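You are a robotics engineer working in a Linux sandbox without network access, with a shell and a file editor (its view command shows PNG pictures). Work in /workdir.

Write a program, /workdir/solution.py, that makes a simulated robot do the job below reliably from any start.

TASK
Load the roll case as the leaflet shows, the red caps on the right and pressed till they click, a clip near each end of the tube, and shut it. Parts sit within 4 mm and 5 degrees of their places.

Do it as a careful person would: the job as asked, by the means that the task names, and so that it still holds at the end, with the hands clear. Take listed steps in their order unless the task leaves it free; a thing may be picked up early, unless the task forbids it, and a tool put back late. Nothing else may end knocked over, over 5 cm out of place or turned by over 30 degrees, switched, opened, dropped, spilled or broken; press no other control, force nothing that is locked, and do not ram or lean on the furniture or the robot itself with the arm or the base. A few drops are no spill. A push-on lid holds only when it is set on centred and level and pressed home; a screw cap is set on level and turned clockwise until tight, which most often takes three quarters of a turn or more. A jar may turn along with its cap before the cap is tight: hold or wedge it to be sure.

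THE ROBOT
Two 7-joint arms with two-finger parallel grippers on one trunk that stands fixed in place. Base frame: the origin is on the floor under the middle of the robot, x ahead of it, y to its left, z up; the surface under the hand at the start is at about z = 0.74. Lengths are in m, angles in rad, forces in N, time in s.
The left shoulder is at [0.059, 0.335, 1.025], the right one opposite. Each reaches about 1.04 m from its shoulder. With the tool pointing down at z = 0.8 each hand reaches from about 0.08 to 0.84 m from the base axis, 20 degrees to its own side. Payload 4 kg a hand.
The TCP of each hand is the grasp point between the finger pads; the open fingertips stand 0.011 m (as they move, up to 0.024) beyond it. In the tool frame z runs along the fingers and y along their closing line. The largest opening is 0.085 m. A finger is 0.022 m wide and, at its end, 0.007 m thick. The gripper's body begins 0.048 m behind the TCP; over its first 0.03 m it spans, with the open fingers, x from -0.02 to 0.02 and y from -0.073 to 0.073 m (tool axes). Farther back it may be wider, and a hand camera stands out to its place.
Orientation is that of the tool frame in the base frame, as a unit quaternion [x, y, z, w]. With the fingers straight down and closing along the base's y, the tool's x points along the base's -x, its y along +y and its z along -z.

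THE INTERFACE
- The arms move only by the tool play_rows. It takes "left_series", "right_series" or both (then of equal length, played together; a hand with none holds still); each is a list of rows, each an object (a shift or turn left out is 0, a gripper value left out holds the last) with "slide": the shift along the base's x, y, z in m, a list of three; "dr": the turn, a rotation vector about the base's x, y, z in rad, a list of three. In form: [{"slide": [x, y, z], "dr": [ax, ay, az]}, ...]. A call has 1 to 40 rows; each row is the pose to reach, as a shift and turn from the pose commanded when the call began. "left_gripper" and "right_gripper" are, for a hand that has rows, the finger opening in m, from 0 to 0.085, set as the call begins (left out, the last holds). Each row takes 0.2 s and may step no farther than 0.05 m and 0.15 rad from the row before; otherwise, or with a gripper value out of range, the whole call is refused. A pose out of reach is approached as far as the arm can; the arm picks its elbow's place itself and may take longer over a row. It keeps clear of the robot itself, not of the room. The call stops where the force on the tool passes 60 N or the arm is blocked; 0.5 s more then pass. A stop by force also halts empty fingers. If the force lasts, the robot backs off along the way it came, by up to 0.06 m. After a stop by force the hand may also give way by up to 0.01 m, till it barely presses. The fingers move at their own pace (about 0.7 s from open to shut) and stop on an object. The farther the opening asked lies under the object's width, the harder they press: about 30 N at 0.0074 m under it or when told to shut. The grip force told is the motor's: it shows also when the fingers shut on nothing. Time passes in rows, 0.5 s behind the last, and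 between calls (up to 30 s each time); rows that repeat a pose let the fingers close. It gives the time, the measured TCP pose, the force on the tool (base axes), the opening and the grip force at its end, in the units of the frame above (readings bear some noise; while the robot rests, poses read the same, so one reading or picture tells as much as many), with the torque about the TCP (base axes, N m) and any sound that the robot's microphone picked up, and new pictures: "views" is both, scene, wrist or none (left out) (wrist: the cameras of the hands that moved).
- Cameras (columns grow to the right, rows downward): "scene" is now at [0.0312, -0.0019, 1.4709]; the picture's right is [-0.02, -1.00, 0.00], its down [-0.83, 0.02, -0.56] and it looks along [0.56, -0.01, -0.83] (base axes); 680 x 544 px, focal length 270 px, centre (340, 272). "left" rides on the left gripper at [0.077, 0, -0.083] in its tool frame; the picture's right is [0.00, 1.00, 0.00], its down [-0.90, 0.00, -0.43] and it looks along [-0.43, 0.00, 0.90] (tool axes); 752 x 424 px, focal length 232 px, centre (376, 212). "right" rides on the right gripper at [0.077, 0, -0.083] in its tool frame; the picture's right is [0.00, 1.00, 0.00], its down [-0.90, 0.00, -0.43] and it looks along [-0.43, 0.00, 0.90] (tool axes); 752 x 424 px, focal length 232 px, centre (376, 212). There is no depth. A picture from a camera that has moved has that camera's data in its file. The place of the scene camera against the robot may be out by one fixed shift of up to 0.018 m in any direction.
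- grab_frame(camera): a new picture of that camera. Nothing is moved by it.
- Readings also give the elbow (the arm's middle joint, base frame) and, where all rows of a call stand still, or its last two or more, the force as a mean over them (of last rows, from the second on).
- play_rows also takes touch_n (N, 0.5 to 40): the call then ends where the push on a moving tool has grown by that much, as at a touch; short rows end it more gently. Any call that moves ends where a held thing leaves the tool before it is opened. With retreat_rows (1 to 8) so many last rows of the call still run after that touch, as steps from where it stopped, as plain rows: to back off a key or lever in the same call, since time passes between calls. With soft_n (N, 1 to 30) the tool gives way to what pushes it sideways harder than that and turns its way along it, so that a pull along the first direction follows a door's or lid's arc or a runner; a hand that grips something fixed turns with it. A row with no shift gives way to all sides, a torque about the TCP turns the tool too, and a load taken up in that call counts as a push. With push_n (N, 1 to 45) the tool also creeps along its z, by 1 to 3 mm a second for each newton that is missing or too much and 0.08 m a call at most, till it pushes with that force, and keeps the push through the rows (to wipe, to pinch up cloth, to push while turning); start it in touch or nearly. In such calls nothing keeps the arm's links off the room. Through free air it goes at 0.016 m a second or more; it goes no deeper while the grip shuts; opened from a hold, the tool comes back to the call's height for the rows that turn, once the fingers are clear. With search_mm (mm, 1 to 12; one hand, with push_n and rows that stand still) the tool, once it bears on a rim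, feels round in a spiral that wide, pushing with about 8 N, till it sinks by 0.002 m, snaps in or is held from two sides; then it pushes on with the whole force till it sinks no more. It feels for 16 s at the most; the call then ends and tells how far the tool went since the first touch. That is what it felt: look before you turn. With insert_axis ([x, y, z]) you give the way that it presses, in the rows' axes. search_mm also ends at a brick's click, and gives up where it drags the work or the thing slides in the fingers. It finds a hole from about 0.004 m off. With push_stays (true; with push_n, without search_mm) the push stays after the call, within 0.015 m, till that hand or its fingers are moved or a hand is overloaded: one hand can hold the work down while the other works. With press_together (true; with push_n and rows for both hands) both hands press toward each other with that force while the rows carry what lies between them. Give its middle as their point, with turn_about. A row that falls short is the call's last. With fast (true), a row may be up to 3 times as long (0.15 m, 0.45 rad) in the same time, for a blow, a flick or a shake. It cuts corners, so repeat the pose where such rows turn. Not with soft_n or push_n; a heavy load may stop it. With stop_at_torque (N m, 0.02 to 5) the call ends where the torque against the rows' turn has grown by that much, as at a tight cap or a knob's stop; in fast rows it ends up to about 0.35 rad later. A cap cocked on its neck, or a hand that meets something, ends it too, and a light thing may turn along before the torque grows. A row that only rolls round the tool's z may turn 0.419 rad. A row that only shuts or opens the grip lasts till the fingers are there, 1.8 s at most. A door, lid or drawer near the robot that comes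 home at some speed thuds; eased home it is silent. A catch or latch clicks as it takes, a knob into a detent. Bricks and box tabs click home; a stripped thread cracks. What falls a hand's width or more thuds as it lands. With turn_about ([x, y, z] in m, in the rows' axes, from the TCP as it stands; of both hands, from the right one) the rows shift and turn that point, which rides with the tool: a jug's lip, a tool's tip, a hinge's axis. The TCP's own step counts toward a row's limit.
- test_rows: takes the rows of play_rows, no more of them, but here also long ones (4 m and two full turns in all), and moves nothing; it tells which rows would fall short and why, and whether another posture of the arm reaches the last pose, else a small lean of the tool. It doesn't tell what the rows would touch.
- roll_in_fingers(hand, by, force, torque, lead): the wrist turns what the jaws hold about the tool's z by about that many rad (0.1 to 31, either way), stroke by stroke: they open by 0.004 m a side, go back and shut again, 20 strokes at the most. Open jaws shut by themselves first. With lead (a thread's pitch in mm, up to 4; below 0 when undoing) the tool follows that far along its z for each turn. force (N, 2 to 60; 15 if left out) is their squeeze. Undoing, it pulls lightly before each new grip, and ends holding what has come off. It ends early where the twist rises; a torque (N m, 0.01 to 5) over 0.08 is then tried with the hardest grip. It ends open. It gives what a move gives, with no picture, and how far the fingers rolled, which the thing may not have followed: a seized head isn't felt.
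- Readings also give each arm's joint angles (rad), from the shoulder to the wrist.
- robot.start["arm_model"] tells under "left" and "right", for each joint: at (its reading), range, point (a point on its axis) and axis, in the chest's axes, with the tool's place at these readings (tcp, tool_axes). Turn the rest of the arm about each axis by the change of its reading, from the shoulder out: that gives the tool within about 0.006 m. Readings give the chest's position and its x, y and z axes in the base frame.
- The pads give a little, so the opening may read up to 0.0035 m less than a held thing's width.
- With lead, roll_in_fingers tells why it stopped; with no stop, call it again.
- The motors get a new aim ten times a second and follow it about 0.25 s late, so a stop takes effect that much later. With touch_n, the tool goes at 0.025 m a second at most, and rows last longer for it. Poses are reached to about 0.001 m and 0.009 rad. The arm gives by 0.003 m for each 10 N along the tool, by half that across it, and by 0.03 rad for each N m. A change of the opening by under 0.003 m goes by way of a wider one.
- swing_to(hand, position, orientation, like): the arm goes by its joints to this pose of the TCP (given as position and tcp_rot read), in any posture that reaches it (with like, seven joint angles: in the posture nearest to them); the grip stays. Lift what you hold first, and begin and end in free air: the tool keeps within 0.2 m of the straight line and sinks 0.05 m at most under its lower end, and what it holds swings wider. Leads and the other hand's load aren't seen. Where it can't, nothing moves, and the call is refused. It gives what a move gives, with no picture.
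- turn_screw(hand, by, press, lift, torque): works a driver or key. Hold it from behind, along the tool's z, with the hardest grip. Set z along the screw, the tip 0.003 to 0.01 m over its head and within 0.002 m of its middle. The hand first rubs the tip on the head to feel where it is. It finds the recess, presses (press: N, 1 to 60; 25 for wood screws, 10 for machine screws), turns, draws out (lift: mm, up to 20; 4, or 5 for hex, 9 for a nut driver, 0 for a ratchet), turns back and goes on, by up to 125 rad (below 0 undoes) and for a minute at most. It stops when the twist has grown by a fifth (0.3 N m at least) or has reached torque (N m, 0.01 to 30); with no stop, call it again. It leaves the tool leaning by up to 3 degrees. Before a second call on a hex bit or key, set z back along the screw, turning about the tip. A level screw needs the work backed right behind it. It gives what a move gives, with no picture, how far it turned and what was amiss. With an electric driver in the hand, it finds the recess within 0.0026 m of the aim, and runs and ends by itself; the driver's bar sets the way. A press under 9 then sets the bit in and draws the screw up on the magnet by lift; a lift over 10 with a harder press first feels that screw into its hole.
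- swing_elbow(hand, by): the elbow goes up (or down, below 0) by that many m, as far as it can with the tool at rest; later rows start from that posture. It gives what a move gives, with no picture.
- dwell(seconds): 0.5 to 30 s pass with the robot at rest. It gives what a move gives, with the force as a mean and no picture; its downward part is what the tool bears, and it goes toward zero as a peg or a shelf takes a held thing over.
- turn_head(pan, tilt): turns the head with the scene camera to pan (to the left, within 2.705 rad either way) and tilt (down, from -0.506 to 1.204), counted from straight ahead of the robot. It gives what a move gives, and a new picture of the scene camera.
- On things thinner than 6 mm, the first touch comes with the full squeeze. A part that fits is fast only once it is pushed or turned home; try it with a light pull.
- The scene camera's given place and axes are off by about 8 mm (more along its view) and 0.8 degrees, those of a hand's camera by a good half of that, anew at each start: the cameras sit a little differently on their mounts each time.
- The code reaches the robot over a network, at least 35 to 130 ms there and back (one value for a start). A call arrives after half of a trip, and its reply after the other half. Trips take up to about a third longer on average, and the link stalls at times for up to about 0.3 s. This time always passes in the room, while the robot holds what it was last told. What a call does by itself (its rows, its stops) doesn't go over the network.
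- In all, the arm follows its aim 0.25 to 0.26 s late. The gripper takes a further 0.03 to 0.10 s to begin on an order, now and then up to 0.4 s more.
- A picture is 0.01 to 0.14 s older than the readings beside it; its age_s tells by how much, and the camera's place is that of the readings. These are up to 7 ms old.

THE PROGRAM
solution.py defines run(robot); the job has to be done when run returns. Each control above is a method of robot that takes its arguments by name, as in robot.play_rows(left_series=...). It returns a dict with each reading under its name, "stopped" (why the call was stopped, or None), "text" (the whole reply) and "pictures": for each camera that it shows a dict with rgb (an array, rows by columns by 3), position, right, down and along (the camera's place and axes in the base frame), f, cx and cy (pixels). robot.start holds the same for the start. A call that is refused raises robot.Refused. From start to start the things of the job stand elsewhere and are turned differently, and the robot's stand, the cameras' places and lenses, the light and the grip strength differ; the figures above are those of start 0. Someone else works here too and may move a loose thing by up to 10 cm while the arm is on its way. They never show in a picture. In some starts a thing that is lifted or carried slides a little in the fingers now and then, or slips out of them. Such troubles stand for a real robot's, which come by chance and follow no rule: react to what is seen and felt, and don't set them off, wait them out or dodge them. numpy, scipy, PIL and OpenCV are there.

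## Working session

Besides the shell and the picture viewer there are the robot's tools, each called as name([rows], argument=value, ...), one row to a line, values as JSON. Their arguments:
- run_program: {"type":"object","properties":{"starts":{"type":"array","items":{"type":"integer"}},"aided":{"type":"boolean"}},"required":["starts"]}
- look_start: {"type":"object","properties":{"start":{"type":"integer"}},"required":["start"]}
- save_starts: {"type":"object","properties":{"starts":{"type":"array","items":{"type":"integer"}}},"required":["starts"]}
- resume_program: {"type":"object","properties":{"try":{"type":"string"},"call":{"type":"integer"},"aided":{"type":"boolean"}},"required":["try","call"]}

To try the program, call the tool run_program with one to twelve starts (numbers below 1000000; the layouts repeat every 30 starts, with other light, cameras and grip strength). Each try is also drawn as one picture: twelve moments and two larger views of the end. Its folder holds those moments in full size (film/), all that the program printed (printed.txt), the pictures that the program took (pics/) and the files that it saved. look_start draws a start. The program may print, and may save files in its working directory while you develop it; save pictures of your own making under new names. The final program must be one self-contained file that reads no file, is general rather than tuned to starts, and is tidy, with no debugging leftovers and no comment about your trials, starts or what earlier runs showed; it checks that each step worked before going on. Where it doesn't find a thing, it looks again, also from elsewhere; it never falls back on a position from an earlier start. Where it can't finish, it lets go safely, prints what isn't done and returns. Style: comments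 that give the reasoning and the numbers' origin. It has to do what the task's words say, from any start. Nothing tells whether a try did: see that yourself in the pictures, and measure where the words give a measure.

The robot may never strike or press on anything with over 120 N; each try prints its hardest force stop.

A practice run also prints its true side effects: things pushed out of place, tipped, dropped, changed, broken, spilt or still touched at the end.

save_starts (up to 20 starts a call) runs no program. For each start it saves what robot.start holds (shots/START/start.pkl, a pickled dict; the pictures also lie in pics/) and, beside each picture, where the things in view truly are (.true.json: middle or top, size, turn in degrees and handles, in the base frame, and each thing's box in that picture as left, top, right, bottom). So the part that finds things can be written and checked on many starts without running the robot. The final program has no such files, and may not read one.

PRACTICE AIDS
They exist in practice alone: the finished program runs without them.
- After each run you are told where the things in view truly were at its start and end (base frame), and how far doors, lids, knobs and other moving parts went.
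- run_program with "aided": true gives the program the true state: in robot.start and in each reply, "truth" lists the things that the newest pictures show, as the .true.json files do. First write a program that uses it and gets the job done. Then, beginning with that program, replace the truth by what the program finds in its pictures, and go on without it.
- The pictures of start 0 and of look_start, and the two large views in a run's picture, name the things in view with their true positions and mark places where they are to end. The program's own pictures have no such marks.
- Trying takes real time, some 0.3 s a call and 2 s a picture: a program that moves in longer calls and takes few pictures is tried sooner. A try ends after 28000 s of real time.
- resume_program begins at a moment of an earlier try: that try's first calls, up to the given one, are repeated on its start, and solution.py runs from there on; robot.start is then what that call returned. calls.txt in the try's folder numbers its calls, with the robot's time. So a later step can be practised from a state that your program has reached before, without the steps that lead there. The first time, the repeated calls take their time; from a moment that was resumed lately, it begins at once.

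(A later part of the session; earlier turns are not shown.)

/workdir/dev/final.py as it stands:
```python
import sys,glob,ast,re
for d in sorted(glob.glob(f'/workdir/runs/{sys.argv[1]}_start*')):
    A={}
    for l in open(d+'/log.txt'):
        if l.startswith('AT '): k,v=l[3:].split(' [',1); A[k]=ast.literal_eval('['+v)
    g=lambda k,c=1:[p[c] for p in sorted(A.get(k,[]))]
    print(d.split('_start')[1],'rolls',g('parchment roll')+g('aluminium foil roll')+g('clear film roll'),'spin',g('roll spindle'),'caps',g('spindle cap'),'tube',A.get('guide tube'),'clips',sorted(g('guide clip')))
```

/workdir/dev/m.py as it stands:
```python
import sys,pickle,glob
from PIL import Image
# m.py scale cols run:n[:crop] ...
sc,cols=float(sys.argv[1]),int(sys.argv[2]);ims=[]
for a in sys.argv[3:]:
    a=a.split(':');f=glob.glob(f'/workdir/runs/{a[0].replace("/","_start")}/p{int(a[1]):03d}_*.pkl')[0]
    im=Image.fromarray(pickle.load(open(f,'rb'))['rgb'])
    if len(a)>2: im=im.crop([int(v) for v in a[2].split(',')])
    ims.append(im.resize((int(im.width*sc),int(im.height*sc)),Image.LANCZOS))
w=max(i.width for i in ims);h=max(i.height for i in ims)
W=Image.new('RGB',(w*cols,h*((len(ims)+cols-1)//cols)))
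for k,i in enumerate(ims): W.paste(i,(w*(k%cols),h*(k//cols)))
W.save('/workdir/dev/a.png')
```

run_program(starts=[103,107,254,206,241,306,242,303,211,292,239,256], aided=true)

```text
start 103: the program ran to its end; ended at 2391 s after 1979 calls; force stops 1, the hardest at 60 N; side effects: none; picture: runs/045_start103/film.png
truly, at the start (base frame, m): roll case middle [0.501, 0.022, 0.774], turned -91.0 degrees; clear film roll middle [0.427, 0.355, 0.762], turned -83.0 degrees; aluminium foil roll middle [0.436, 0.285, 0.762], turned -83.0 degrees; parchment roll middle [0.418, 0.424, 0.763], turned -83.0 degrees; roll spindle middle [0.47, -0.202, 0.764], turned -90.0 degrees; roll spindle middle [0.471, -0.25, 0.764], turned -90.0 degrees; roll spindle middle [0.471, -0.298, 0.764], turned -90.0 degrees; guide tube middle [0.471, -0.346, 0.764], turned -90.0 degrees; guide clip middle [0.256, 0.162, 0.755], turned -149.0 degrees; guide clip middle [0.311, 0.106, 0.759], turned -86.0 degrees; spindle cap middle [0.243, 0.049, 0.75], turned -145.0 degrees; spindle cap middle [0.318, 0.008, 0.754], turned 94.0 degrees; spindle cap middle [0.246, -0.142, 0.75], turned -21.0 degrees; roll case lid middle [0.66, 0.019, 0.917], turned to 112.0 degrees (shut 0.0, open 112.0); roll tray middle [0.427, 0.355, 0.745], turned -83.0 degrees; roll case leaflet middle [0.768, 0.315, 0.873], turned -90.0 degrees
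truly, at the end (base frame, m): roll case middle [0.501, 0.022, 0.774], turned -91.0 degrees; clear film roll middle [0.465, 0.024, 0.776], turned -1.0 degrees; aluminium foil roll middle [0.523, 0.023, 0.776], turned -1.0 degrees; parchment roll middle [0.581, 0.021, 0.776], turned -1.0 degrees; roll spindle middle [0.581, 0.022, 0.784], turned 179.0 degrees; roll spindle middle [0.522, 0.023, 0.784], turned 179.0 degrees; roll spindle middle [0.465, 0.024, 0.784], turned 179.0 degrees; guide tube middle [0.417, -0.339, 0.761], turned 96.0 degrees; guide clip middle [0.468, -0.194, 0.759], turned -176.0 degrees; guide clip middle [0.311, 0.106, 0.759], turned -86.0 degrees; spindle cap middle [0.462, -0.149, 0.784], turned 179.0 degrees; spindle cap middle [0.519, -0.15, 0.784], turned -1.0 degrees; spindle cap middle [0.578, -0.151, 0.784], turned -1.0 degrees; red tea towel middle [0.358, -0.702, 0.758]; blue dish cloth middle [0.59, -0.697, 0.759]; roll tray middle [0.427, 0.355, 0.745], turned -83.0 degrees
truly, parts that move: roll case lid turns from 0 (shut) to 112 (open) degrees: 112 at the start, 112 to 112 on the way, 112 at the end
the clip is not on the tube
no guide clip is in sight
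no guide clip is in sight
no guide clip is in sight
no guide clip is in sight
no guide clip is in sight
no guide clip is in sight
no guide clip is in sight
the guide tube is not seen in the right hand
the guide tube is not seen in the right hand
the guide tube is not seen in the right hand
the fingers met something above the guide clip
the guide tube is not seen in the right hand
the guide tube is not seen in the right hand
the guide tube is not seen in the right hand
the guide tube is not seen in the right hand
no guide tube is in sight
Not done: put the clips on the tube and lay it in; set the clips' places; centre the rolls; shut the lid

start 107: the program ran to its end; ended at 1454 s after 1140 calls; force stops 0; side effects: none; picture: runs/045_start107/film.png
truly, at the start (base frame, m): roll case middle [0.563, 0.007, 0.774], turned -88.0 degrees; clear film roll middle [0.553, 0.302, 0.762], turned -89.0 degrees; aluminium foil roll middle [0.554, 0.232, 0.762], turned -89.0 degrees; parchment roll middle [0.553, 0.372, 0.763], turned -89.0 degrees; roll spindle middle [0.523, -0.266, 0.764], turned -87.0 degrees; roll spindle middle [0.526, -0.313, 0.764], turned -87.0 degrees; roll spindle middle [0.528, -0.361, 0.764], turned -87.0 degrees; guide tube middle [0.531, -0.409, 0.764], turned -87.0 degrees; guide clip middle [0.3, 0.176, 0.755], turned -30.0 degrees; guide clip middle [0.287, 0.071, 0.755], turned 163.0 degrees; spindle cap middle [0.36, -0.015, 0.754], turned 88.0 degrees; spindle cap middle [0.358, -0.062, 0.754], turned 88.0 degrees; spindle cap middle [0.362, -0.128, 0.754], turned -151.0 degrees; roll case lid middle [0.721, 0.012, 0.917], turned to 112.0 degrees (shut 0.0, open 112.0); spindle tray middle [0.527, -0.337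, 0.752], turned -87.0 degrees; roll tray middle [0.553, 0.302, 0.745], turned -89.0 degrees
truly, at the end (base frame, m): roll case middle [0.563, 0.007, 0.774], turned -88.0 degrees; clear film roll middle [0.526, 0.008, 0.777], turned 2.0 degrees; aluminium foil roll middle [0.583, 0.009, 0.777], turned 2.0 degrees; parchment roll middle [0.642, 0.01, 0.777], turned 2.0 degrees; roll spindle middle [0.642, 0.01, 0.784], turned -178.0 degrees; roll spindle middle [0.584, 0.009, 0.784], turned -178.0 degrees; roll spindle middle [0.526, 0.007, 0.784], turned -178.0 degrees; guide tube middle [0.473, 0.005, 0.792], turned -178.0 degrees; guide clip middle [0.476, -0.108, 0.791], turned -178.0 degrees; guide clip middle [0.47, 0.116, 0.791], turned -178.0 degrees; spindle cap middle [0.531, -0.166, 0.784], turned 2.0 degrees; spindle cap middle [0.589, -0.164, 0.784], turned 2.0 degrees; spindle cap middle [0.647, -0.162, 0.784], turned 2.0 degrees; red tea towel middle [0.408, -0.752, 0.758]; blue dish cloth middle [0.64, -0.748, 0.759]; spindle tray middle [0.527, -0.336, 0.752], turned -87.0 degrees
truly, parts that move: roll case lid turns from 0 (shut) to 112 (open) degrees: 112 at the start, -0 to 112 on the way, -0 at the end

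start 254: the program ran to its end; ended at 1429 s after 1099 calls; force stops 0; side effects: none; picture: runs/045_start254/film.png
truly, at the start (base frame, m): roll case middle [0.626, 0.025, 0.774], turned -102.0 degrees; clear film roll middle [0.572, 0.342, 0.762], turned -89.0 degrees; aluminium foil roll middle [0.573, 0.272, 0.762], turned -89.0 degrees; parchment roll middle [0.571, 0.412, 0.763], turned -89.0 degrees; roll spindle middle [0.551, -0.216, 0.764], turned -92.0 degrees; roll spindle middle [0.55, -0.264, 0.764], turned -92.0 degrees; roll spindle middle [0.548, -0.312, 0.764], turned -92.0 degrees; guide tube middle [0.547, -0.36, 0.764], turned -92.0 degrees; guide clip middle [0.361, 0.18, 0.755], turned 28.0 degrees; guide clip middle [0.431, 0.057, 0.759], turned -150.0 degrees; spindle cap middle [0.408, 0.012, 0.754], turned 91.0 degrees; spindle cap middle [0.409, -0.036, 0.754], turned 91.0 degrees; spindle cap middle [0.34, -0.101, 0.75], turned 89.0 degrees; spindle tray middle [0.549, -0.287, 0.752], turned -92.0 degrees; roll tray middle [0.572, 0.342, 0.745], turned -89.0 degrees; roll case lid middle [0.781, -0.009, 0.917], turned to 112.0 degrees (shut 0.0, open 112.0)
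truly, at the end (base frame, m): roll case middle [0.626, 0.025, 0.774], turned -102.0 degrees; clear film roll middle [0.59, 0.034, 0.777], turned -12.0 degrees; aluminium foil roll middle [0.647, 0.022, 0.777], turned -12.0 degrees; parchment roll middle [0.703, 0.009, 0.776], turned -12.0 degrees; roll spindle middle [0.704, 0.009, 0.784], turned 168.0 degrees; roll spindle middle [0.647, 0.021, 0.784], turned 168.0 degrees; roll spindle middle [0.591, 0.034, 0.784], turned 168.0 degrees; guide tube middle [0.539, 0.044, 0.792], turned 168.0 degrees; guide clip middle [0.515, -0.065, 0.791], turned 168.0 degrees; guide clip middle [0.563, 0.155, 0.791], turned 168.0 degrees; spindle cap middle [0.554, -0.135, 0.784], turned 168.0 degrees; spindle cap middle [0.61, -0.148, 0.784], turned 169.0 degrees; spindle cap middle [0.666, -0.16, 0.784], turned -12.0 degrees; red tea towel middle [0.458, -0.702, 0.758]; blue dish cloth middle [0.69, -0.698, 0.759]
truly, parts that move: roll case lid turns from 0 (shut) to 112 (open) degrees: 112 at the start, -0 to 112 on the way, -0 at the end

start 206: the program ran to its end; ended at 1334 s after 1073 calls; force stops 0; side effects: none; picture: runs/045_start206/film.png
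truly, at the start (base frame, m): roll case middle [0.572, 0.015, 0.774], turned -81.0 degrees; clear film roll middle [0.529, 0.342, 0.762], turned -86.0 degrees; aluminium foil roll middle [0.534, 0.272, 0.762], turned -86.0 degrees; parchment roll middle [0.524, 0.412, 0.763], turned -86.0 degrees; roll spindle middle [0.481, -0.215, 0.764], turned -90.0 degrees; roll spindle middle [0.481, -0.263, 0.764], turned -90.0 degrees; roll spindle middle [0.48, -0.311, 0.764], turned -90.0 degrees; guide tube middle [0.48, -0.359, 0.764], turned -90.0 degrees; guide clip middle [0.307, 0.2, 0.755], turned 79.0 degrees; guide clip middle [0.355, 0.08, 0.759], turned -90.0 degrees; spindle cap middle [0.365, 0.028, 0.754], turned 71.0 degrees; spindle cap middle [0.355, -0.018, 0.754], turned 90.0 degrees; spindle cap middle [0.397, -0.149, 0.75], turned 92.0 degrees; roll tray middle [0.529, 0.342, 0.745], turned -86.0 degrees; roll case lid middle [0.728, 0.038, 0.917], turned to 112.0 degrees (shut 0.0, open 112.0); fittings tray middle [0.355, 0.03, 0.745], turned -90.0 degrees
truly, at the end (base frame, m): roll case middle [0.572, 0.015, 0.774], turned -81.0 degrees; clear film roll middle [0.535, 0.011, 0.776], turned 8.0 degrees; aluminium foil roll middle [0.594, 0.019, 0.777], turned 9.0 degrees; parchment roll middle [0.651, 0.028, 0.777], turned 9.0 degrees; roll spindle middle [0.65, 0.028, 0.784], turned -172.0 degrees; roll spindle middle [0.593, 0.019, 0.784], turned -171.0 degrees; roll spindle middle [0.535, 0.01, 0.784], turned -172.0 degrees; guide tube middle [0.483, 0.0, 0.792], turned -171.0 degrees; guide clip middle [0.5, -0.112, 0.791], turned 9.0 degrees; guide clip middle [0.466, 0.112, 0.791], turned 8.0 degrees; spindle cap middle [0.56, -0.161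, 0.784], turned 8.0 degrees; spindle cap middle [0.619, -0.152, 0.784], turned -3.0 degrees; spindle cap middle [0.675, -0.144, 0.784], turned -171.0 degrees; red tea towel middle [0.408, -0.702, 0.758]; blue dish cloth middle [0.64, -0.698, 0.759]; roll tray middle [0.529, 0.342, 0.745], turned -86.0 degrees
truly, parts that move: roll case lid turns from 0 (shut) to 112 (open) degrees: 112 at the start, -0 to 112 on the way, -0 at the end

start 241: the program ran to its end; ended at 1377 s after 1108 calls; force stops 0; side effects: none; picture: runs/045_start241/film.png
truly, at the start (base frame, m): roll case middle [0.57, -0.062, 0.774], turned -103.0 degrees; clear film roll middle [0.462, 0.254, 0.762], turned -89.0 degrees; aluminium foil roll middle [0.463, 0.184, 0.762], turned -89.0 degrees; parchment roll middle [0.461, 0.324, 0.763], turned -89.0 degrees; roll spindle middle [0.53, -0.318, 0.764], turned -83.0 degrees; roll spindle middle [0.536, -0.365, 0.764], turned -83.0 degrees; roll spindle middle [0.543, -0.413, 0.764], turned -83.0 degrees; guide tube middle [0.549, -0.46, 0.764], turned -83.0 degrees; guide clip middle [0.313, 0.098, 0.755], turned 152.0 degrees; guide clip middle [0.34, 0.011, 0.759], turned 59.0 degrees; spindle cap middle [0.356, -0.073, 0.754], turned 88.0 degrees; spindle cap middle [0.354, -0.121, 0.754], turned 88.0 degrees; spindle cap middle [0.383, -0.227, 0.75], turned -70.0 degrees; spindle tray middle [0.539, -0.389, 0.752], turned -83.0 degrees; roll case lid middle [0.724, -0.097, 0.917], turned to 112.0 degrees (shut 0.0, open 112.0); roll tray middle [0.462, 0.254, 0.745], turned -89.0 degrees
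truly, at the end (base frame, m): roll case middle [0.57, -0.062, 0.774], turned -103.0 degrees; clear film roll middle [0.533, -0.052, 0.777], turned -13.0 degrees; aluminium foil roll middle [0.59, -0.066, 0.777], turned -13.0 degrees; parchment roll middle [0.647, -0.08, 0.777], turned -13.0 degrees; roll spindle middle [0.647, -0.079, 0.784], turned 167.0 degrees; roll spindle middle [0.59, -0.066, 0.784], turned 167.0 degrees; roll spindle middle [0.534, -0.053, 0.784], turned 167.0 degrees; guide tube middle [0.483, -0.041, 0.792], turned 167.0 degrees; guide clip middle [0.457, -0.152, 0.791], turned -13.0 degrees; guide clip middle [0.508, 0.069, 0.791], turned 167.0 degrees; spindle cap middle [0.494, -0.221, 0.784], turned -13.0 degrees; spindle cap middle [0.552, -0.235, 0.784], turned -13.0 degrees; spindle cap middle [0.607, -0.247, 0.784], turned -12.0 degrees; red tea towel middle [0.408, -0.802, 0.758]; spindle tray middle [0.539, -0.388, 0.752], turned -83.0 degrees; blue dish cloth middle [0.64, -0.798, 0.759]
truly, parts that move: roll case lid turns from 0 (shut) to 112 (open) degrees: 112 at the start, -0 to 112 on the way, -0 at the end
the fingers missed the spindle cap

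start 306: the program ran to its end; ended at 1417 s after 1097 calls; force stops 0; side effects: none; picture: runs/045_start306/film.png
truly, at the start (base frame, m): roll case middle [0.534, -0.045, 0.774], turned -94.0 degrees; clear film roll middle [0.5, 0.25, 0.762], turned -90.0 degrees; aluminium foil roll middle [0.5, 0.18, 0.762], turned -90.0 degrees; parchment roll middle [0.5, 0.32, 0.763], turned -90.0 degrees; roll spindle middle [0.523, -0.319, 0.764], turned -101.0 degrees; roll spindle middle [0.513, -0.366, 0.764], turned -101.0 degrees; roll spindle middle [0.504, -0.414, 0.764], turned -101.0 degrees; guide tube middle [0.495, -0.461, 0.764], turned -101.0 degrees; guide clip middle [0.344, 0.106, 0.755], turned 6.0 degrees; guide clip middle [0.344, -0.028, 0.759], turned -86.0 degrees; spindle cap middle [0.347, -0.078, 0.754], turned 94.0 degrees; spindle cap middle [0.35, -0.126, 0.754], turned 94.0 degrees; spindle cap middle [0.334, -0.179, 0.754], turned 168.0 degrees; roll case lid middle [0.692, -0.055, 0.917], turned to 112.0 degrees (shut 0.0, open 112.0); roll tray middle [0.5, 0.25, 0.745], turned -90.0 degrees; fittings tray middle [0.347, -0.078, 0.745], turned -86.0 degrees
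truly, at the end (base frame, m): roll case middle [0.534, -0.045, 0.774], turned -94.0 degrees; clear film roll middle [0.498, -0.042, 0.776], turned -3.0 degrees; aluminium foil roll middle [0.554, -0.045, 0.777], turned -3.0 degrees; parchment roll middle [0.612, -0.048, 0.777], turned -4.0 degrees; roll spindle middle [0.613, -0.049, 0.784], turned 176.0 degrees; roll spindle middle [0.555, -0.045, 0.784], turned 177.0 degrees; roll spindle middle [0.497, -0.042, 0.784], turned 177.0 degrees; guide tube middle [0.445, -0.038, 0.792], turned 176.0 degrees; guide clip middle [0.438, -0.153, 0.791], turned 176.0 degrees; guide clip middle [0.451, 0.072, 0.791], turned -4.0 degrees; spindle cap middle [0.487, -0.214, 0.784], turned -3.0 degrees; spindle cap middle [0.545, -0.218, 0.784], turned 177.0 degrees; spindle cap middle [0.603, -0.222, 0.784], turned 176.0 degrees; red tea towel middle [0.408, -0.802, 0.758]; spindle tray middle [0.509, -0.389, 0.752], turned -101.0 degrees; blue dish cloth middle [0.64, -0.797, 0.759]
truly, parts that move: roll case lid turns from 0 (shut) to 112 (open) degrees: 112 at the start, -0 to 112 on the way, -0 at the end

start 242: the program ran to its end; ended at 1719 s after 1348 calls; force stops 0; side effects: none; picture: runs/045_start242/film.png
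truly, at the start (base frame, m): roll case middle [0.443, 0.05, 0.774], turned -92.0 degrees; clear film roll middle [0.417, 0.353, 0.762], turned -91.0 degrees; aluminium foil roll middle [0.416, 0.283, 0.762], turned -91.0 degrees; parchment roll middle [0.418, 0.423, 0.763], turned -91.0 degrees; roll spindle middle [0.443, -0.209, 0.764], turned -86.0 degrees; roll spindle middle [0.446, -0.257, 0.764], turned -86.0 degrees; roll spindle middle [0.449, -0.304, 0.764], turned -86.0 degrees; guide tube middle [0.452, -0.352, 0.764], turned -86.0 degrees; guide clip middle [0.255, 0.126, 0.759], turned -90.0 degrees; guide clip middle [0.255, 0.08, 0.759], turned -90.0 degrees; spindle cap middle [0.274, 0.033, 0.754], turned 47.0 degrees; spindle cap middle [0.238, -0.057, 0.754], turned -148.0 degrees; spindle cap middle [0.217, -0.144, 0.75], turned -145.0 degrees; roll case lid middle [0.602, 0.045, 0.917], turned to 112.0 degrees (shut 0.0, open 112.0); spindle tray middle [0.448, -0.28, 0.752], turned -86.0 degrees; roll tray middle [0.417, 0.353, 0.745], turned -91.0 degrees
truly, at the end (base frame, m): roll case middle [0.442, 0.049, 0.774], turned -92.0 degrees; clear film roll middle [0.406, 0.051, 0.777], turned -2.0 degrees; aluminium foil roll middle [0.464, 0.048, 0.777], turned -2.0 degrees; parchment roll middle [0.522, 0.049, 0.776], turned -2.0 degrees; roll spindle middle [0.522, 0.048, 0.784], turned 178.0 degrees; roll spindle middle [0.464, 0.05, 0.784], turned 178.0 degrees; roll spindle middle [0.406, 0.051, 0.784], turned 178.0 degrees; guide tube middle [0.354, 0.052, 0.792], turned 178.0 degrees; guide clip middle [0.351, -0.061, 0.791], turned 178.0 degrees; guide clip middle [0.357, 0.165, 0.791], turned -2.0 degrees; spindle cap middle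 [0.401, -0.122, 0.784], turned -2.0 degrees; spindle cap middle [0.459, -0.123, 0.784], turned 178.0 degrees; spindle cap middle [0.517, -0.125, 0.784], turned 178.0 degrees; red tea towel middle [0.308, -0.702, 0.758]; blue dish cloth middle [0.54, -0.698, 0.759]; roll tray middle [0.417, 0.353, 0.745], turned -91.0 degrees
truly, parts that move: roll case lid turns from 0 (shut) to 112 (open) degrees: 112 at the start, -0 to 112 on the way, -0 at the end

start 303: the program ran to its end; ended at 1392 s after 1061 calls; force stops 0; side effects: none; picture: runs/045_start303/film.png
truly, at the start (base frame, m): roll case middle [0.577, -0.114, 0.774], turned -79.0 degrees; clear film roll middle [0.491, 0.2, 0.762], turned -90.0 degrees; aluminium foil roll middle [0.492, 0.13, 0.762], turned -90.0 degrees; parchment roll middle [0.491, 0.27, 0.763], turned -90.0 degrees; roll spindle middle [0.545, -0.37, 0.764], turned -96.0 degrees; roll spindle middle [0.54, -0.417, 0.764], turned -96.0 degrees; roll spindle middle [0.535, -0.465, 0.764], turned -96.0 degrees; guide tube middle [0.53, -0.513, 0.764], turned -96.0 degrees; guide clip middle [0.304, 0.012, 0.755], turned 101.0 degrees; guide clip middle [0.368, -0.062, 0.759], turned -90.0 degrees; spindle cap middle [0.368, -0.112, 0.754], turned 90.0 degrees; spindle cap middle [0.356, -0.201, 0.754], turned 96.0 degrees; spindle cap middle [0.322, -0.28, 0.75], turned -88.0 degrees; roll case lid middle [0.733, -0.084, 0.917], turned to 112.0 degrees (shut 0.0, open 112.0); roll tray middle [0.491, 0.2, 0.745], turned -90.0 degrees; spindle tray middle [0.537, -0.441, 0.752], turned -96.0 degrees
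truly, at the end (base frame, m): roll case middle [0.577, -0.114, 0.774], turned -79.0 degrees; clear film roll middle [0.54, -0.12, 0.777], turned 11.0 degrees; aluminium foil roll middle [0.597, -0.109, 0.776], turned 11.0 degrees; parchment roll middle [0.656, -0.099, 0.777], turned 11.0 degrees; roll spindle middle [0.654, -0.098, 0.784], turned -169.0 degrees; roll spindle middle [0.597, -0.109, 0.784], turned -169.0 degrees; roll spindle middle [0.541, -0.12, 0.784], turned -169.0 degrees; guide tube middle [0.489, -0.13, 0.792], turned -169.0 degrees; guide clip middle [0.51, -0.242, 0.791], turned 11.0 degrees; guide clip middle [0.468, -0.02, 0.791], turned 11.0 degrees; spindle cap middle [0.573, -0.29, 0.784], turned 11.0 degrees; spindle cap middle [0.629, -0.279, 0.784], turned -169.0 degrees; spindle cap middle [0.686, -0.268, 0.784], turned 11.0 degrees; spindle tray middle [0.537, -0.438, 0.752], turned -96.0 degrees; red tea towel middle [0.408, -0.852, 0.758]
truly, parts that move: roll case lid turns from 0 (shut) to 112 (open) degrees: 112 at the start, -0 to 112 on the way, -0 at the end

start 211: the program ran to its end; ended at 1470 s after 1166 calls; force stops 0; side effects: none; picture: runs/045_start211/film.png
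truly, at the start (base frame, m): roll case middle [0.57, -0.062, 0.774], turned -103.0 degrees; clear film roll middle [0.462, 0.254, 0.762], turned -89.0 degrees; aluminium foil roll middle [0.463, 0.184, 0.762], turned -89.0 degrees; parchment roll middle [0.461, 0.324, 0.763], turned -89.0 degrees; roll spindle middle [0.53, -0.317, 0.764], turned -83.0 degrees; roll spindle middle [0.537, -0.365, 0.764], turned -83.0 degrees; roll spindle middle [0.543, -0.413, 0.764], turned -83.0 degrees; guide tube middle [0.549, -0.46, 0.764], turned -83.0 degrees; guide clip middle [0.312, 0.098, 0.755], turned 152.0 degrees; guide clip middle [0.34, 0.011, 0.759], turned 59.0 degrees; spindle cap middle [0.356, -0.072, 0.754], turned 88.0 degrees; spindle cap middle [0.355, -0.12, 0.754], turned 88.0 degrees; spindle cap middle [0.383, -0.227, 0.75], turned -70.0 degrees; roll tray middle [0.462, 0.254, 0.745], turned -89.0 degrees; spindle tray middle [0.54, -0.388, 0.752], turned -83.0 degrees; roll case lid middle [0.724, -0.097, 0.917], turned to 112.0 degrees (shut 0.0, open 112.0)
truly, at the end (base frame, m): roll case middle [0.571, -0.059, 0.774], turned -103.0 degrees; clear film roll middle [0.534, -0.052, 0.777], turned -13.0 degrees; aluminium foil roll middle [0.592, -0.064, 0.777], turned -13.0 degrees; parchment roll middle [0.649, -0.076, 0.777], turned -13.0 degrees; roll spindle middle [0.648, -0.077, 0.784], turned 167.0 degrees; roll spindle middle [0.591, -0.063, 0.784], turned 167.0 degrees; roll spindle middle [0.534, -0.051, 0.784], turned 167.0 degrees; guide tube middle [0.484, -0.038, 0.792], turned 167.0 degrees; guide clip middle [0.458, -0.149, 0.791], turned -13.0 degrees; guide clip middle [0.509, 0.071, 0.791], turned 167.0 degrees; spindle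 cap middle [0.495, -0.22, 0.784], turned -13.0 degrees; spindle cap middle [0.552, -0.232, 0.784], turned -13.0 degrees; spindle cap middle [0.608, -0.245, 0.784], turned 164.0 degrees; red tea towel middle [0.408, -0.802, 0.758]; spindle tray middle [0.539, -0.387, 0.752], turned -83.0 degrees; blue dish cloth middle [0.64, -0.797, 0.759]
truly, parts that move: roll case lid turns from 0 (shut) to 112 (open) degrees: 112 at the start, -0 to 112 on the way, -0 at the end

start 292: the program ran to its end; ended at 1400 s after 1022 calls; force stops 0; side effects: none; picture: runs/045_start292/film.png
truly, at the start (base frame, m): roll case middle [0.605, -0.116, 0.774], turned -93.0 degrees; clear film roll middle [0.575, 0.204, 0.762], turned -89.0 degrees; aluminium foil roll middle [0.577, 0.134, 0.762], turned -89.0 degrees; parchment roll middle [0.574, 0.274, 0.763], turned -89.0 degrees; roll spindle middle [0.581, -0.348, 0.764], turned -88.0 degrees; roll spindle middle [0.583, -0.396, 0.764], turned -88.0 degrees; roll spindle middle [0.585, -0.444, 0.764], turned -88.0 degrees; guide tube middle [0.587, -0.492, 0.764], turned -88.0 degrees; guide clip middle [0.42, 0.043, 0.755], turned -76.0 degrees; guide clip middle [0.418, -0.078, 0.759], turned -100.0 degrees; spindle cap middle [0.41, -0.128, 0.754], turned 80.0 degrees; spindle cap middle [0.402, -0.175, 0.754], turned 80.0 degrees; spindle cap middle [0.383, -0.228, 0.754], turned 47.0 degrees; spindle tray middle [0.584, -0.419, 0.752], turned -88.0 degrees; roll tray middle [0.575, 0.204, 0.745], turned -89.0 degrees; roll case lid middle [0.763, -0.124, 0.917], turned to 112.0 degrees (shut 0.0, open 112.0)
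truly, at the end (base frame, m): roll case middle [0.605, -0.116, 0.774], turned -93.0 degrees; clear film roll middle [0.566, -0.112, 0.777], turned -3.0 degrees; aluminium foil roll middle [0.626, -0.115, 0.776], turned -3.0 degrees; parchment roll middle [0.683, -0.119, 0.777], turned -3.0 degrees; roll spindle middle [0.684, -0.119, 0.784], turned 177.0 degrees; roll spindle middle [0.626, -0.116, 0.784], turned 177.0 degrees; roll spindle middle [0.568, -0.113, 0.784], turned 177.0 degrees; guide tube middle [0.516, -0.11, 0.792], turned 177.0 degrees; guide clip middle [0.509, -0.223, 0.791], turned 177.0 degrees; guide clip middle [0.522, 0.004, 0.791], turned -3.0 degrees; spindle cap middle [0.558, -0.285, 0.784], turned -3.0 degrees; spindle cap middle [0.616, -0.288, 0.784], turned 179.0 degrees; spindle cap middle [0.674, -0.292, 0.784], turned -3.0 degrees; red tea towel middle [0.458, -0.852, 0.758]; spindle tray middle [0.583, -0.416, 0.752], turned -89.0 degrees
truly, parts that move: roll case lid turns from 0 (shut) to 112 (open) degrees: 112 at the start, -0 to 112 on the way, -0 at the end

start 239: the program ran to its end; ended at 1383 s after 1103 calls; force stops 0; side effects: none; picture: runs/045_start239/film.png
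truly, at the start (base frame, m): roll case middle [0.488, -0.003, 0.774], turned -89.0 degrees; clear film roll middle [0.461, 0.305, 0.762], turned -93.0 degrees; aluminium foil roll middle [0.457, 0.235, 0.762], turned -93.0 degrees; parchment roll middle [0.464, 0.375, 0.763], turned -93.0 degrees; roll spindle middle [0.449, -0.243, 0.764], turned -82.0 degrees; roll spindle middle [0.456, -0.291, 0.764], turned -82.0 degrees; roll spindle middle [0.463, -0.338, 0.764], turned -82.0 degrees; guide tube middle [0.47, -0.385, 0.764], turned -82.0 degrees; guide clip middle [0.295, 0.158, 0.755], turned 7.0 degrees; guide clip middle [0.298, 0.022, 0.759], turned -91.0 degrees; spindle cap middle [0.297, -0.028, 0.754], turned 89.0 degrees; spindle cap middle [0.296, -0.076, 0.754], turned 89.0 degrees; spindle cap middle [0.295, -0.124, 0.754], turned 89.0 degrees; spindle tray middle [0.459, -0.314, 0.752], turned -82.0 degrees; roll case lid middle [0.647, -0.001, 0.917], turned to 112.0 degrees (shut 0.0, open 112.0); roll tray middle [0.461, 0.305, 0.745], turned -93.0 degrees
truly, at the end (base frame, m): roll case middle [0.488, -0.003, 0.774], turned -89.0 degrees; clear film roll middle [0.452, -0.002, 0.777], turned 1.0 degrees; aluminium foil roll middle [0.51, -0.001, 0.777], turned 1.0 degrees; parchment roll middle [0.567, -0.001, 0.776], turned 1.0 degrees; roll spindle middle [0.568, -0.001, 0.784], turned -179.0 degrees; roll spindle middle [0.51, -0.001, 0.784], turned -179.0 degrees; roll spindle middle [0.452, -0.002, 0.784], turned -179.0 degrees; guide tube middle [0.399, -0.004, 0.792], turned -179.0 degrees; guide clip middle [0.4, -0.117, 0.791], turned -179.0 degrees; guide clip middle [0.398, 0.108, 0.791], turned 1.0 degrees; spindle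 cap middle [0.454, -0.175, 0.784], turned 1.0 degrees; spindle cap middle [0.512, -0.174, 0.784], turned -179.0 degrees; spindle cap middle [0.57, -0.174, 0.784], turned 0.0 degrees; red tea towel middle [0.358, -0.752, 0.758]; blue dish cloth middle [0.59, -0.747, 0.759]; spindle tray middle [0.459, -0.313, 0.752], turned -82.0 degrees
truly, parts that move: roll case lid turns from 0 (shut) to 112 (open) degrees: 112 at the start, -0 to 112 on the way, -0 at the end

start 256: the program ran to its end; ended at 1367 s after 1086 calls; force stops 0; side effects: none; picture: runs/045_start256/film.png
truly, at the start (base frame, m): roll case middle [0.603, 0.051, 0.774], turned -91.0 degrees; clear film roll middle [0.546, 0.381, 0.762], turned -84.0 degrees; aluminium foil roll middle [0.554, 0.311, 0.762], turned -84.0 degrees; parchment roll middle [0.539, 0.451, 0.763], turned -84.0 degrees; roll spindle middle [0.55, -0.169, 0.764], turned -90.0 degrees; roll spindle middle [0.55, -0.217, 0.764], turned -90.0 degrees; roll spindle middle [0.55, -0.265, 0.764], turned -90.0 degrees; guide tube middle [0.55, -0.313, 0.764], turned -90.0 degrees; guide clip middle [0.404, 0.166, 0.759], turned -91.0 degrees; guide clip middle [0.404, 0.12, 0.759], turned -91.0 degrees; spindle cap middle [0.403, 0.07, 0.754], turned 89.0 degrees; spindle cap middle [0.422, 0.02, 0.754], turned 81.0 degrees; spindle cap middle [0.382, -0.102, 0.75], turned -176.0 degrees; spindle tray middle [0.55, -0.24, 0.752], turned -90.0 degrees; roll tray middle [0.546, 0.381, 0.745], turned -84.0 degrees; fittings tray middle [0.403, 0.07, 0.745], turned -91.0 degrees
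truly, at the end (base frame, m): roll case middle [0.603, 0.051, 0.774], turned -91.0 degrees; clear film roll middle [0.566, 0.052, 0.777], turned -1.0 degrees; aluminium foil roll middle [0.623, 0.051, 0.777], turned -1.0 degrees; parchment roll middle [0.683, 0.051, 0.777], turned -2.0 degrees; roll spindle middle [0.682, 0.05, 0.784], turned 179.0 degrees; roll spindle middle [0.624, 0.052, 0.784], turned 179.0 degrees; roll spindle middle [0.566, 0.053, 0.784], turned 179.0 degrees; guide tube middle [0.514, 0.053, 0.792], turned 179.0 degrees; guide clip middle [0.511, -0.059, 0.791], turned 179.0 degrees; guide clip middle [0.516, 0.167, 0.791], turned -1.0 degrees; spindle cap middle [0.562, -0.12, 0.784], turned -1.0 degrees; spindle cap middle [0.62, -0.121, 0.784], turned -1.0 degrees; spindle cap middle [0.678, -0.122, 0.784], turned 179.0 degrees; red tea towel middle [0.458, -0.652, 0.758]; roll tray middle [0.546, 0.381, 0.745], turned -84.0 degrees; blue dish cloth middle [0.69, -0.648, 0.759]
truly, parts that move: roll case lid turns from 0 (shut) to 112 (open) degrees: 112 at the start, -0 to 112 on the way, -0 at the end
```

```bash
cd /workdir; python dev/final.py 045; grep -nE "^STEP|^!!|SEE (held|bears|fitting|rod)|pic |stopped" runs/045_start103/log.txt | awk '/fit_tube/{f=1} f' | head -120 | cut -c1-170
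```

```text
103 rolls [0.2, 0.9, 0.7] spin [0.7, 0.9, 1.2] caps [-172.3, -172.1, -171.9] tube [[-76.9, -363.2, 21.0]] clips [-217.2, 79.4]
107 rolls [-0.4, 0.4, 1.2] spin [0.2, 0.4, -0.4] caps [-172.9, -172.7, -172.4] tube [[-89.5, -0.2, 52.0]] clips [-113.3, 110.8]
206 rolls [1.8, 1.2, 1.9] spin [0.9, 1.3, 1.9] caps [-171.9, -171.6, -171.9] tube [[-89.5, -1.4, 52.0]] clips [-114.6, 111.9]
211 rolls [1.8, 0.4, -1.2] spin [-0.2, 1.1, 0.6] caps [-173.7, -172.3, -172.1] tube [[-88.8, 1.0, 52.0]] clips [-113.0, 112.8]
239 rolls [0.4, 1.0, 0.7] spin [0.7, 1.0, 0.4] caps [-172.4, -172.0, -172.6] tube [[-89.7, -0.8, 52.0]] clips [-113.8, 111.2]
241 rolls [0.2, 0.9, 1.5] spin [0.7, 0.9, 1.2] caps [-172.0, -172.4, -171.5] tube [[-89.3, 0.8, 52.0]] clips [-113.3, 113.6]
242 rolls [1.9, -0.8, 0.5] spin [0.5, 1.2, 0.9] caps [-172.6, -171.9, -172.2] tube [[-88.0, -0.0, 52.0]] clips [-113.1, 113.0]
254 rolls [0.6, 1.3, 0.9] spin [1.1, 0.3, 0.8] caps [-171.9, -172.7, -172.4] tube [[-89.4, -0.2, 52.0]] clips [-111.8, 113.4]
256 rolls [1.2, -0.3, -0.6] spin [0.4, 0.8, 0.1] caps [-172.6, -172.3, -171.9] tube [[-88.7, -0.8, 52.0]] clips [-112.8, 113.2]
292 rolls [1.3, 2.0, 1.4] spin [0.5, 1.0, 1.4] caps [-171.8, -171.3, -171.9] tube [[-89.0, 0.4, 52.0]] clips [-112.8, 114.6]
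303 rolls [0.2, 1.2, 0.8] spin [0.6, 1.2, 1.5] caps [-172.4, -171.8, -171.5] tube [[-89.5, 0.3, 52.0]] clips [-113.7, 112.3]
306 rolls [1.8, 1.1, 0.7] spin [0.6, 1.2, 0.8] caps [-171.7, -172.1, -172.5] tube [[-89.6, 1.4, 52.0]] clips [-113.8, 111.5]
778:STEP fit_tube # 769
779:  pic 78 scene rod
783:  pic 79 right rodamong
788:  pic 80 right rodamong
789:SEE rod guide tube [ 471.2 -345.5  764. ] err [ 0.2 -0.5  0. ] 4.3
792:  pic 81 right confirm
796:STEP fit_clip -1 # 788
818:  pic 82 left heldrod
819:SEE held guide tube [-0.2 -0.  16.2] [-0.4 -0.  14.9] tilt -0.8 err [-0.2  0.2 -1.3]
830:SEE bears False true []
833:  pic 83 scene fitting
848:  pic 84 left fittingnear
855:  pic 85 left fittingnear
860:  pic 86 left fittingnear
864:  pic 87 left fittingnear
871:  pic 88 scene fitting
885:  pic 89 left fittingnear
892:  pic 90 left fittingnear
895:  pic 91 left fittingnear
898:  pic 92 left fittingnear
905:  pic 93 scene fitting
920:  pic 94 left fittingnear
928:  pic 95 left fittingnear
929:SEE fitting guide clip [256.2 159.6 758.9] [-0. -0. -1.] err [ 0.2 -2.4  3.9] 0.85
935:  pic 96 left confirm
978:  pic 97 left heldrod
979:SEE held guide tube [-0.4 -0.  14.9] [ 0.7 -0.  17.4] tilt 2.2 err [0.6 0.  1.4]
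991:SEE bears False true [110.6]
992:!! the clip is not on the tube
993:STEP withdraw left # 992
995:STEP fit_clip -1 # 993
1012:  pic 98 left heldrod
1013:SEE held guide tube [ 0.7 -0.  17.4] [ 0.1  0.  15.4] tilt -0.8 err [-0.1 -0.1 -1.2]
1024:SEE bears True true [111.0]
1025:STEP fit_clip 1 # 1021
1045:  pic 99 left heldrod
1046:SEE held guide tube [ 0.1  0.  15.4] [ 0.7  0.  16.6] tilt -0.9 err [0.9 0.3 0.3]
1057:SEE bears False true [-112.2]
1060:  pic 100 scene fitting
1071:  pic 101 left fittingnear
1075:  pic 102 left fittingnear
1082:  pic 103 scene fitting
1090:  pic 104 left fittingnear
1093:  pic 105 left fittingnear
1100:  pic 106 scene fitting
1106:  pic 107 left fittingnear
1111:  pic 108 left fittingnear
1118:!! no guide clip is in sight
1119:STEP withdraw left # 1118
1121:STEP fit_clip 1 # 1119
1137:  pic 109 left heldrod
1138:SEE held guide tube [ 0.7  0.  16.6] [ 0.2  0.  16.1] tilt -0.8 err [ 0.3  0.3 -0.2]
1150:SEE bears False true [-111.5]
1153:  pic 110 scene fitting
1164:  pic 111 left fittingnear
1168:  pic 112 left fittingnear
1175:  pic 113 scene fitting
1183:  pic 114 left fittingnear
1186:  pic 115 left fittingnear
1192:  pic 116 scene fitting
1198:  pic 117 left fittingnear
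1202:  pic 118 left fittingnear
1208:!! no guide clip is in sight
1209:STEP withdraw left # 1210
1211:STEP fit_clip 1 # 1211
1226:  pic 119 left heldrod
1227:SEE held guide tube [ 0.2  0.  16.1] [ 1.5 -0.  18.2] tilt -2.8 err [ 0.8 -0.5  2. ]
1238:SEE bears False true [-112.5]
1241:  pic 120 scene fitting
1252:  pic 121 left fittingnear
1256:  pic 122 left fittingnear
1264:  pic 123 scene fitting
1274:  pic 124 left fittingnear
1277:  pic 125 left fittingnear
1284:  pic 126 scene fitting
1290:  pic 127 left fittingnear
1295:  pic 128 left fittingnear
1302:!! no guide clip is in sight
1303:STEP withdraw left # 1306
1305:STEP fit_clip 1 # 1307
1319:  pic 129 left heldrod
1320:SEE held guide tube [ 1.5 -0.  18.2] [ 0.6 -0.  16.1] tilt -0.7 err [ 0.3 -0.2 -0.3]
1323:SEE bears False true [-111.5]
1326:  pic 130 scene fitting
1338:  pic 131 left fittingnear
1343:  pic 132 left fittingnear
1350:  pic 133 scene fitting
1359:  pic 134 left fittingnear
1362:  pic 135 left fittingnear
1369:  pic 136 scene fitting
1376:  pic 137 left fittingnear
1381:  pic 138 left fittingnear
1388:!! no guide clip is in sight
1389:STEP withdraw left # 1394
1391:!! no guide clip is in sight
1392:STEP withdraw left # 1395
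1394:STEP withdraw right # 1396
1402:r #1404  1694.7 [ 470. -344.  784.] F[0.2, 0.8, 0.2] g13.7 q[-0.8, 1.3, -1.5, 2.0, 1.4, 1.4, 2.0] s76 stopped in row 3 (right hand): the force on the tool changed by
1409:  pic 139 scene followcase
1412:STEP fit_tube # 1411
1413:  pic 140 scene rod
1418:  pic 141 right rodamong
1423:  pic 142 right rodamong
1424:SEE rod guide tube [ 473.  -344.6  769.1] err [ 3.  -0.6  1.1] 4.2
1429:  pic 143 right confirm
1433:STEP fit_clip -1 # 1433
1457:  pic 144 left heldrod
1458:SEE held guide tube [ 0.8  0.  12.6] [3.9 0.  7.8] tilt 0.8 err [-0.2 -0.5 -5.9]
1470:SEE bears False true [110.8]
1473:  pic 145 scene fitting
1484:  pic 146 left fittingnear
1488:  pic 147 left fittingnear
1491:l #1493  1801.1 [ 509. -247.  896.] F[-0.7, -0.1, 0.3] g84.6 q[0.5, 1.1, -1.1, 1.0, 1.1, 1.2, 0.0] s59 stops so far: 1, the hardest at 60 N stopped in row 6 (left ha
1499:  pic 148 scene fitting
1508:  pic 149 left fittingnear
1511:  pic 150 left fittingnear
1518:  pic 151 scene fitting
1524:  pic 152 left fittingnear
1529:  pic 153 left fittingnear
1536:!! no guide clip is in sight
```

```bash
cd /workdir; python dev/m.py 1 2 045/103:84:0,0,752,260 045/103:85:0,0,752,260 045/103:97:0,0,752,260 045/103:98:0,0,752,260 045/103:101:0,0,752,260 045/103:102:0,0,752,260 045/103:94:0,0,752,260 045/103:95:0,0,752,260
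```

```text
(no output)
```

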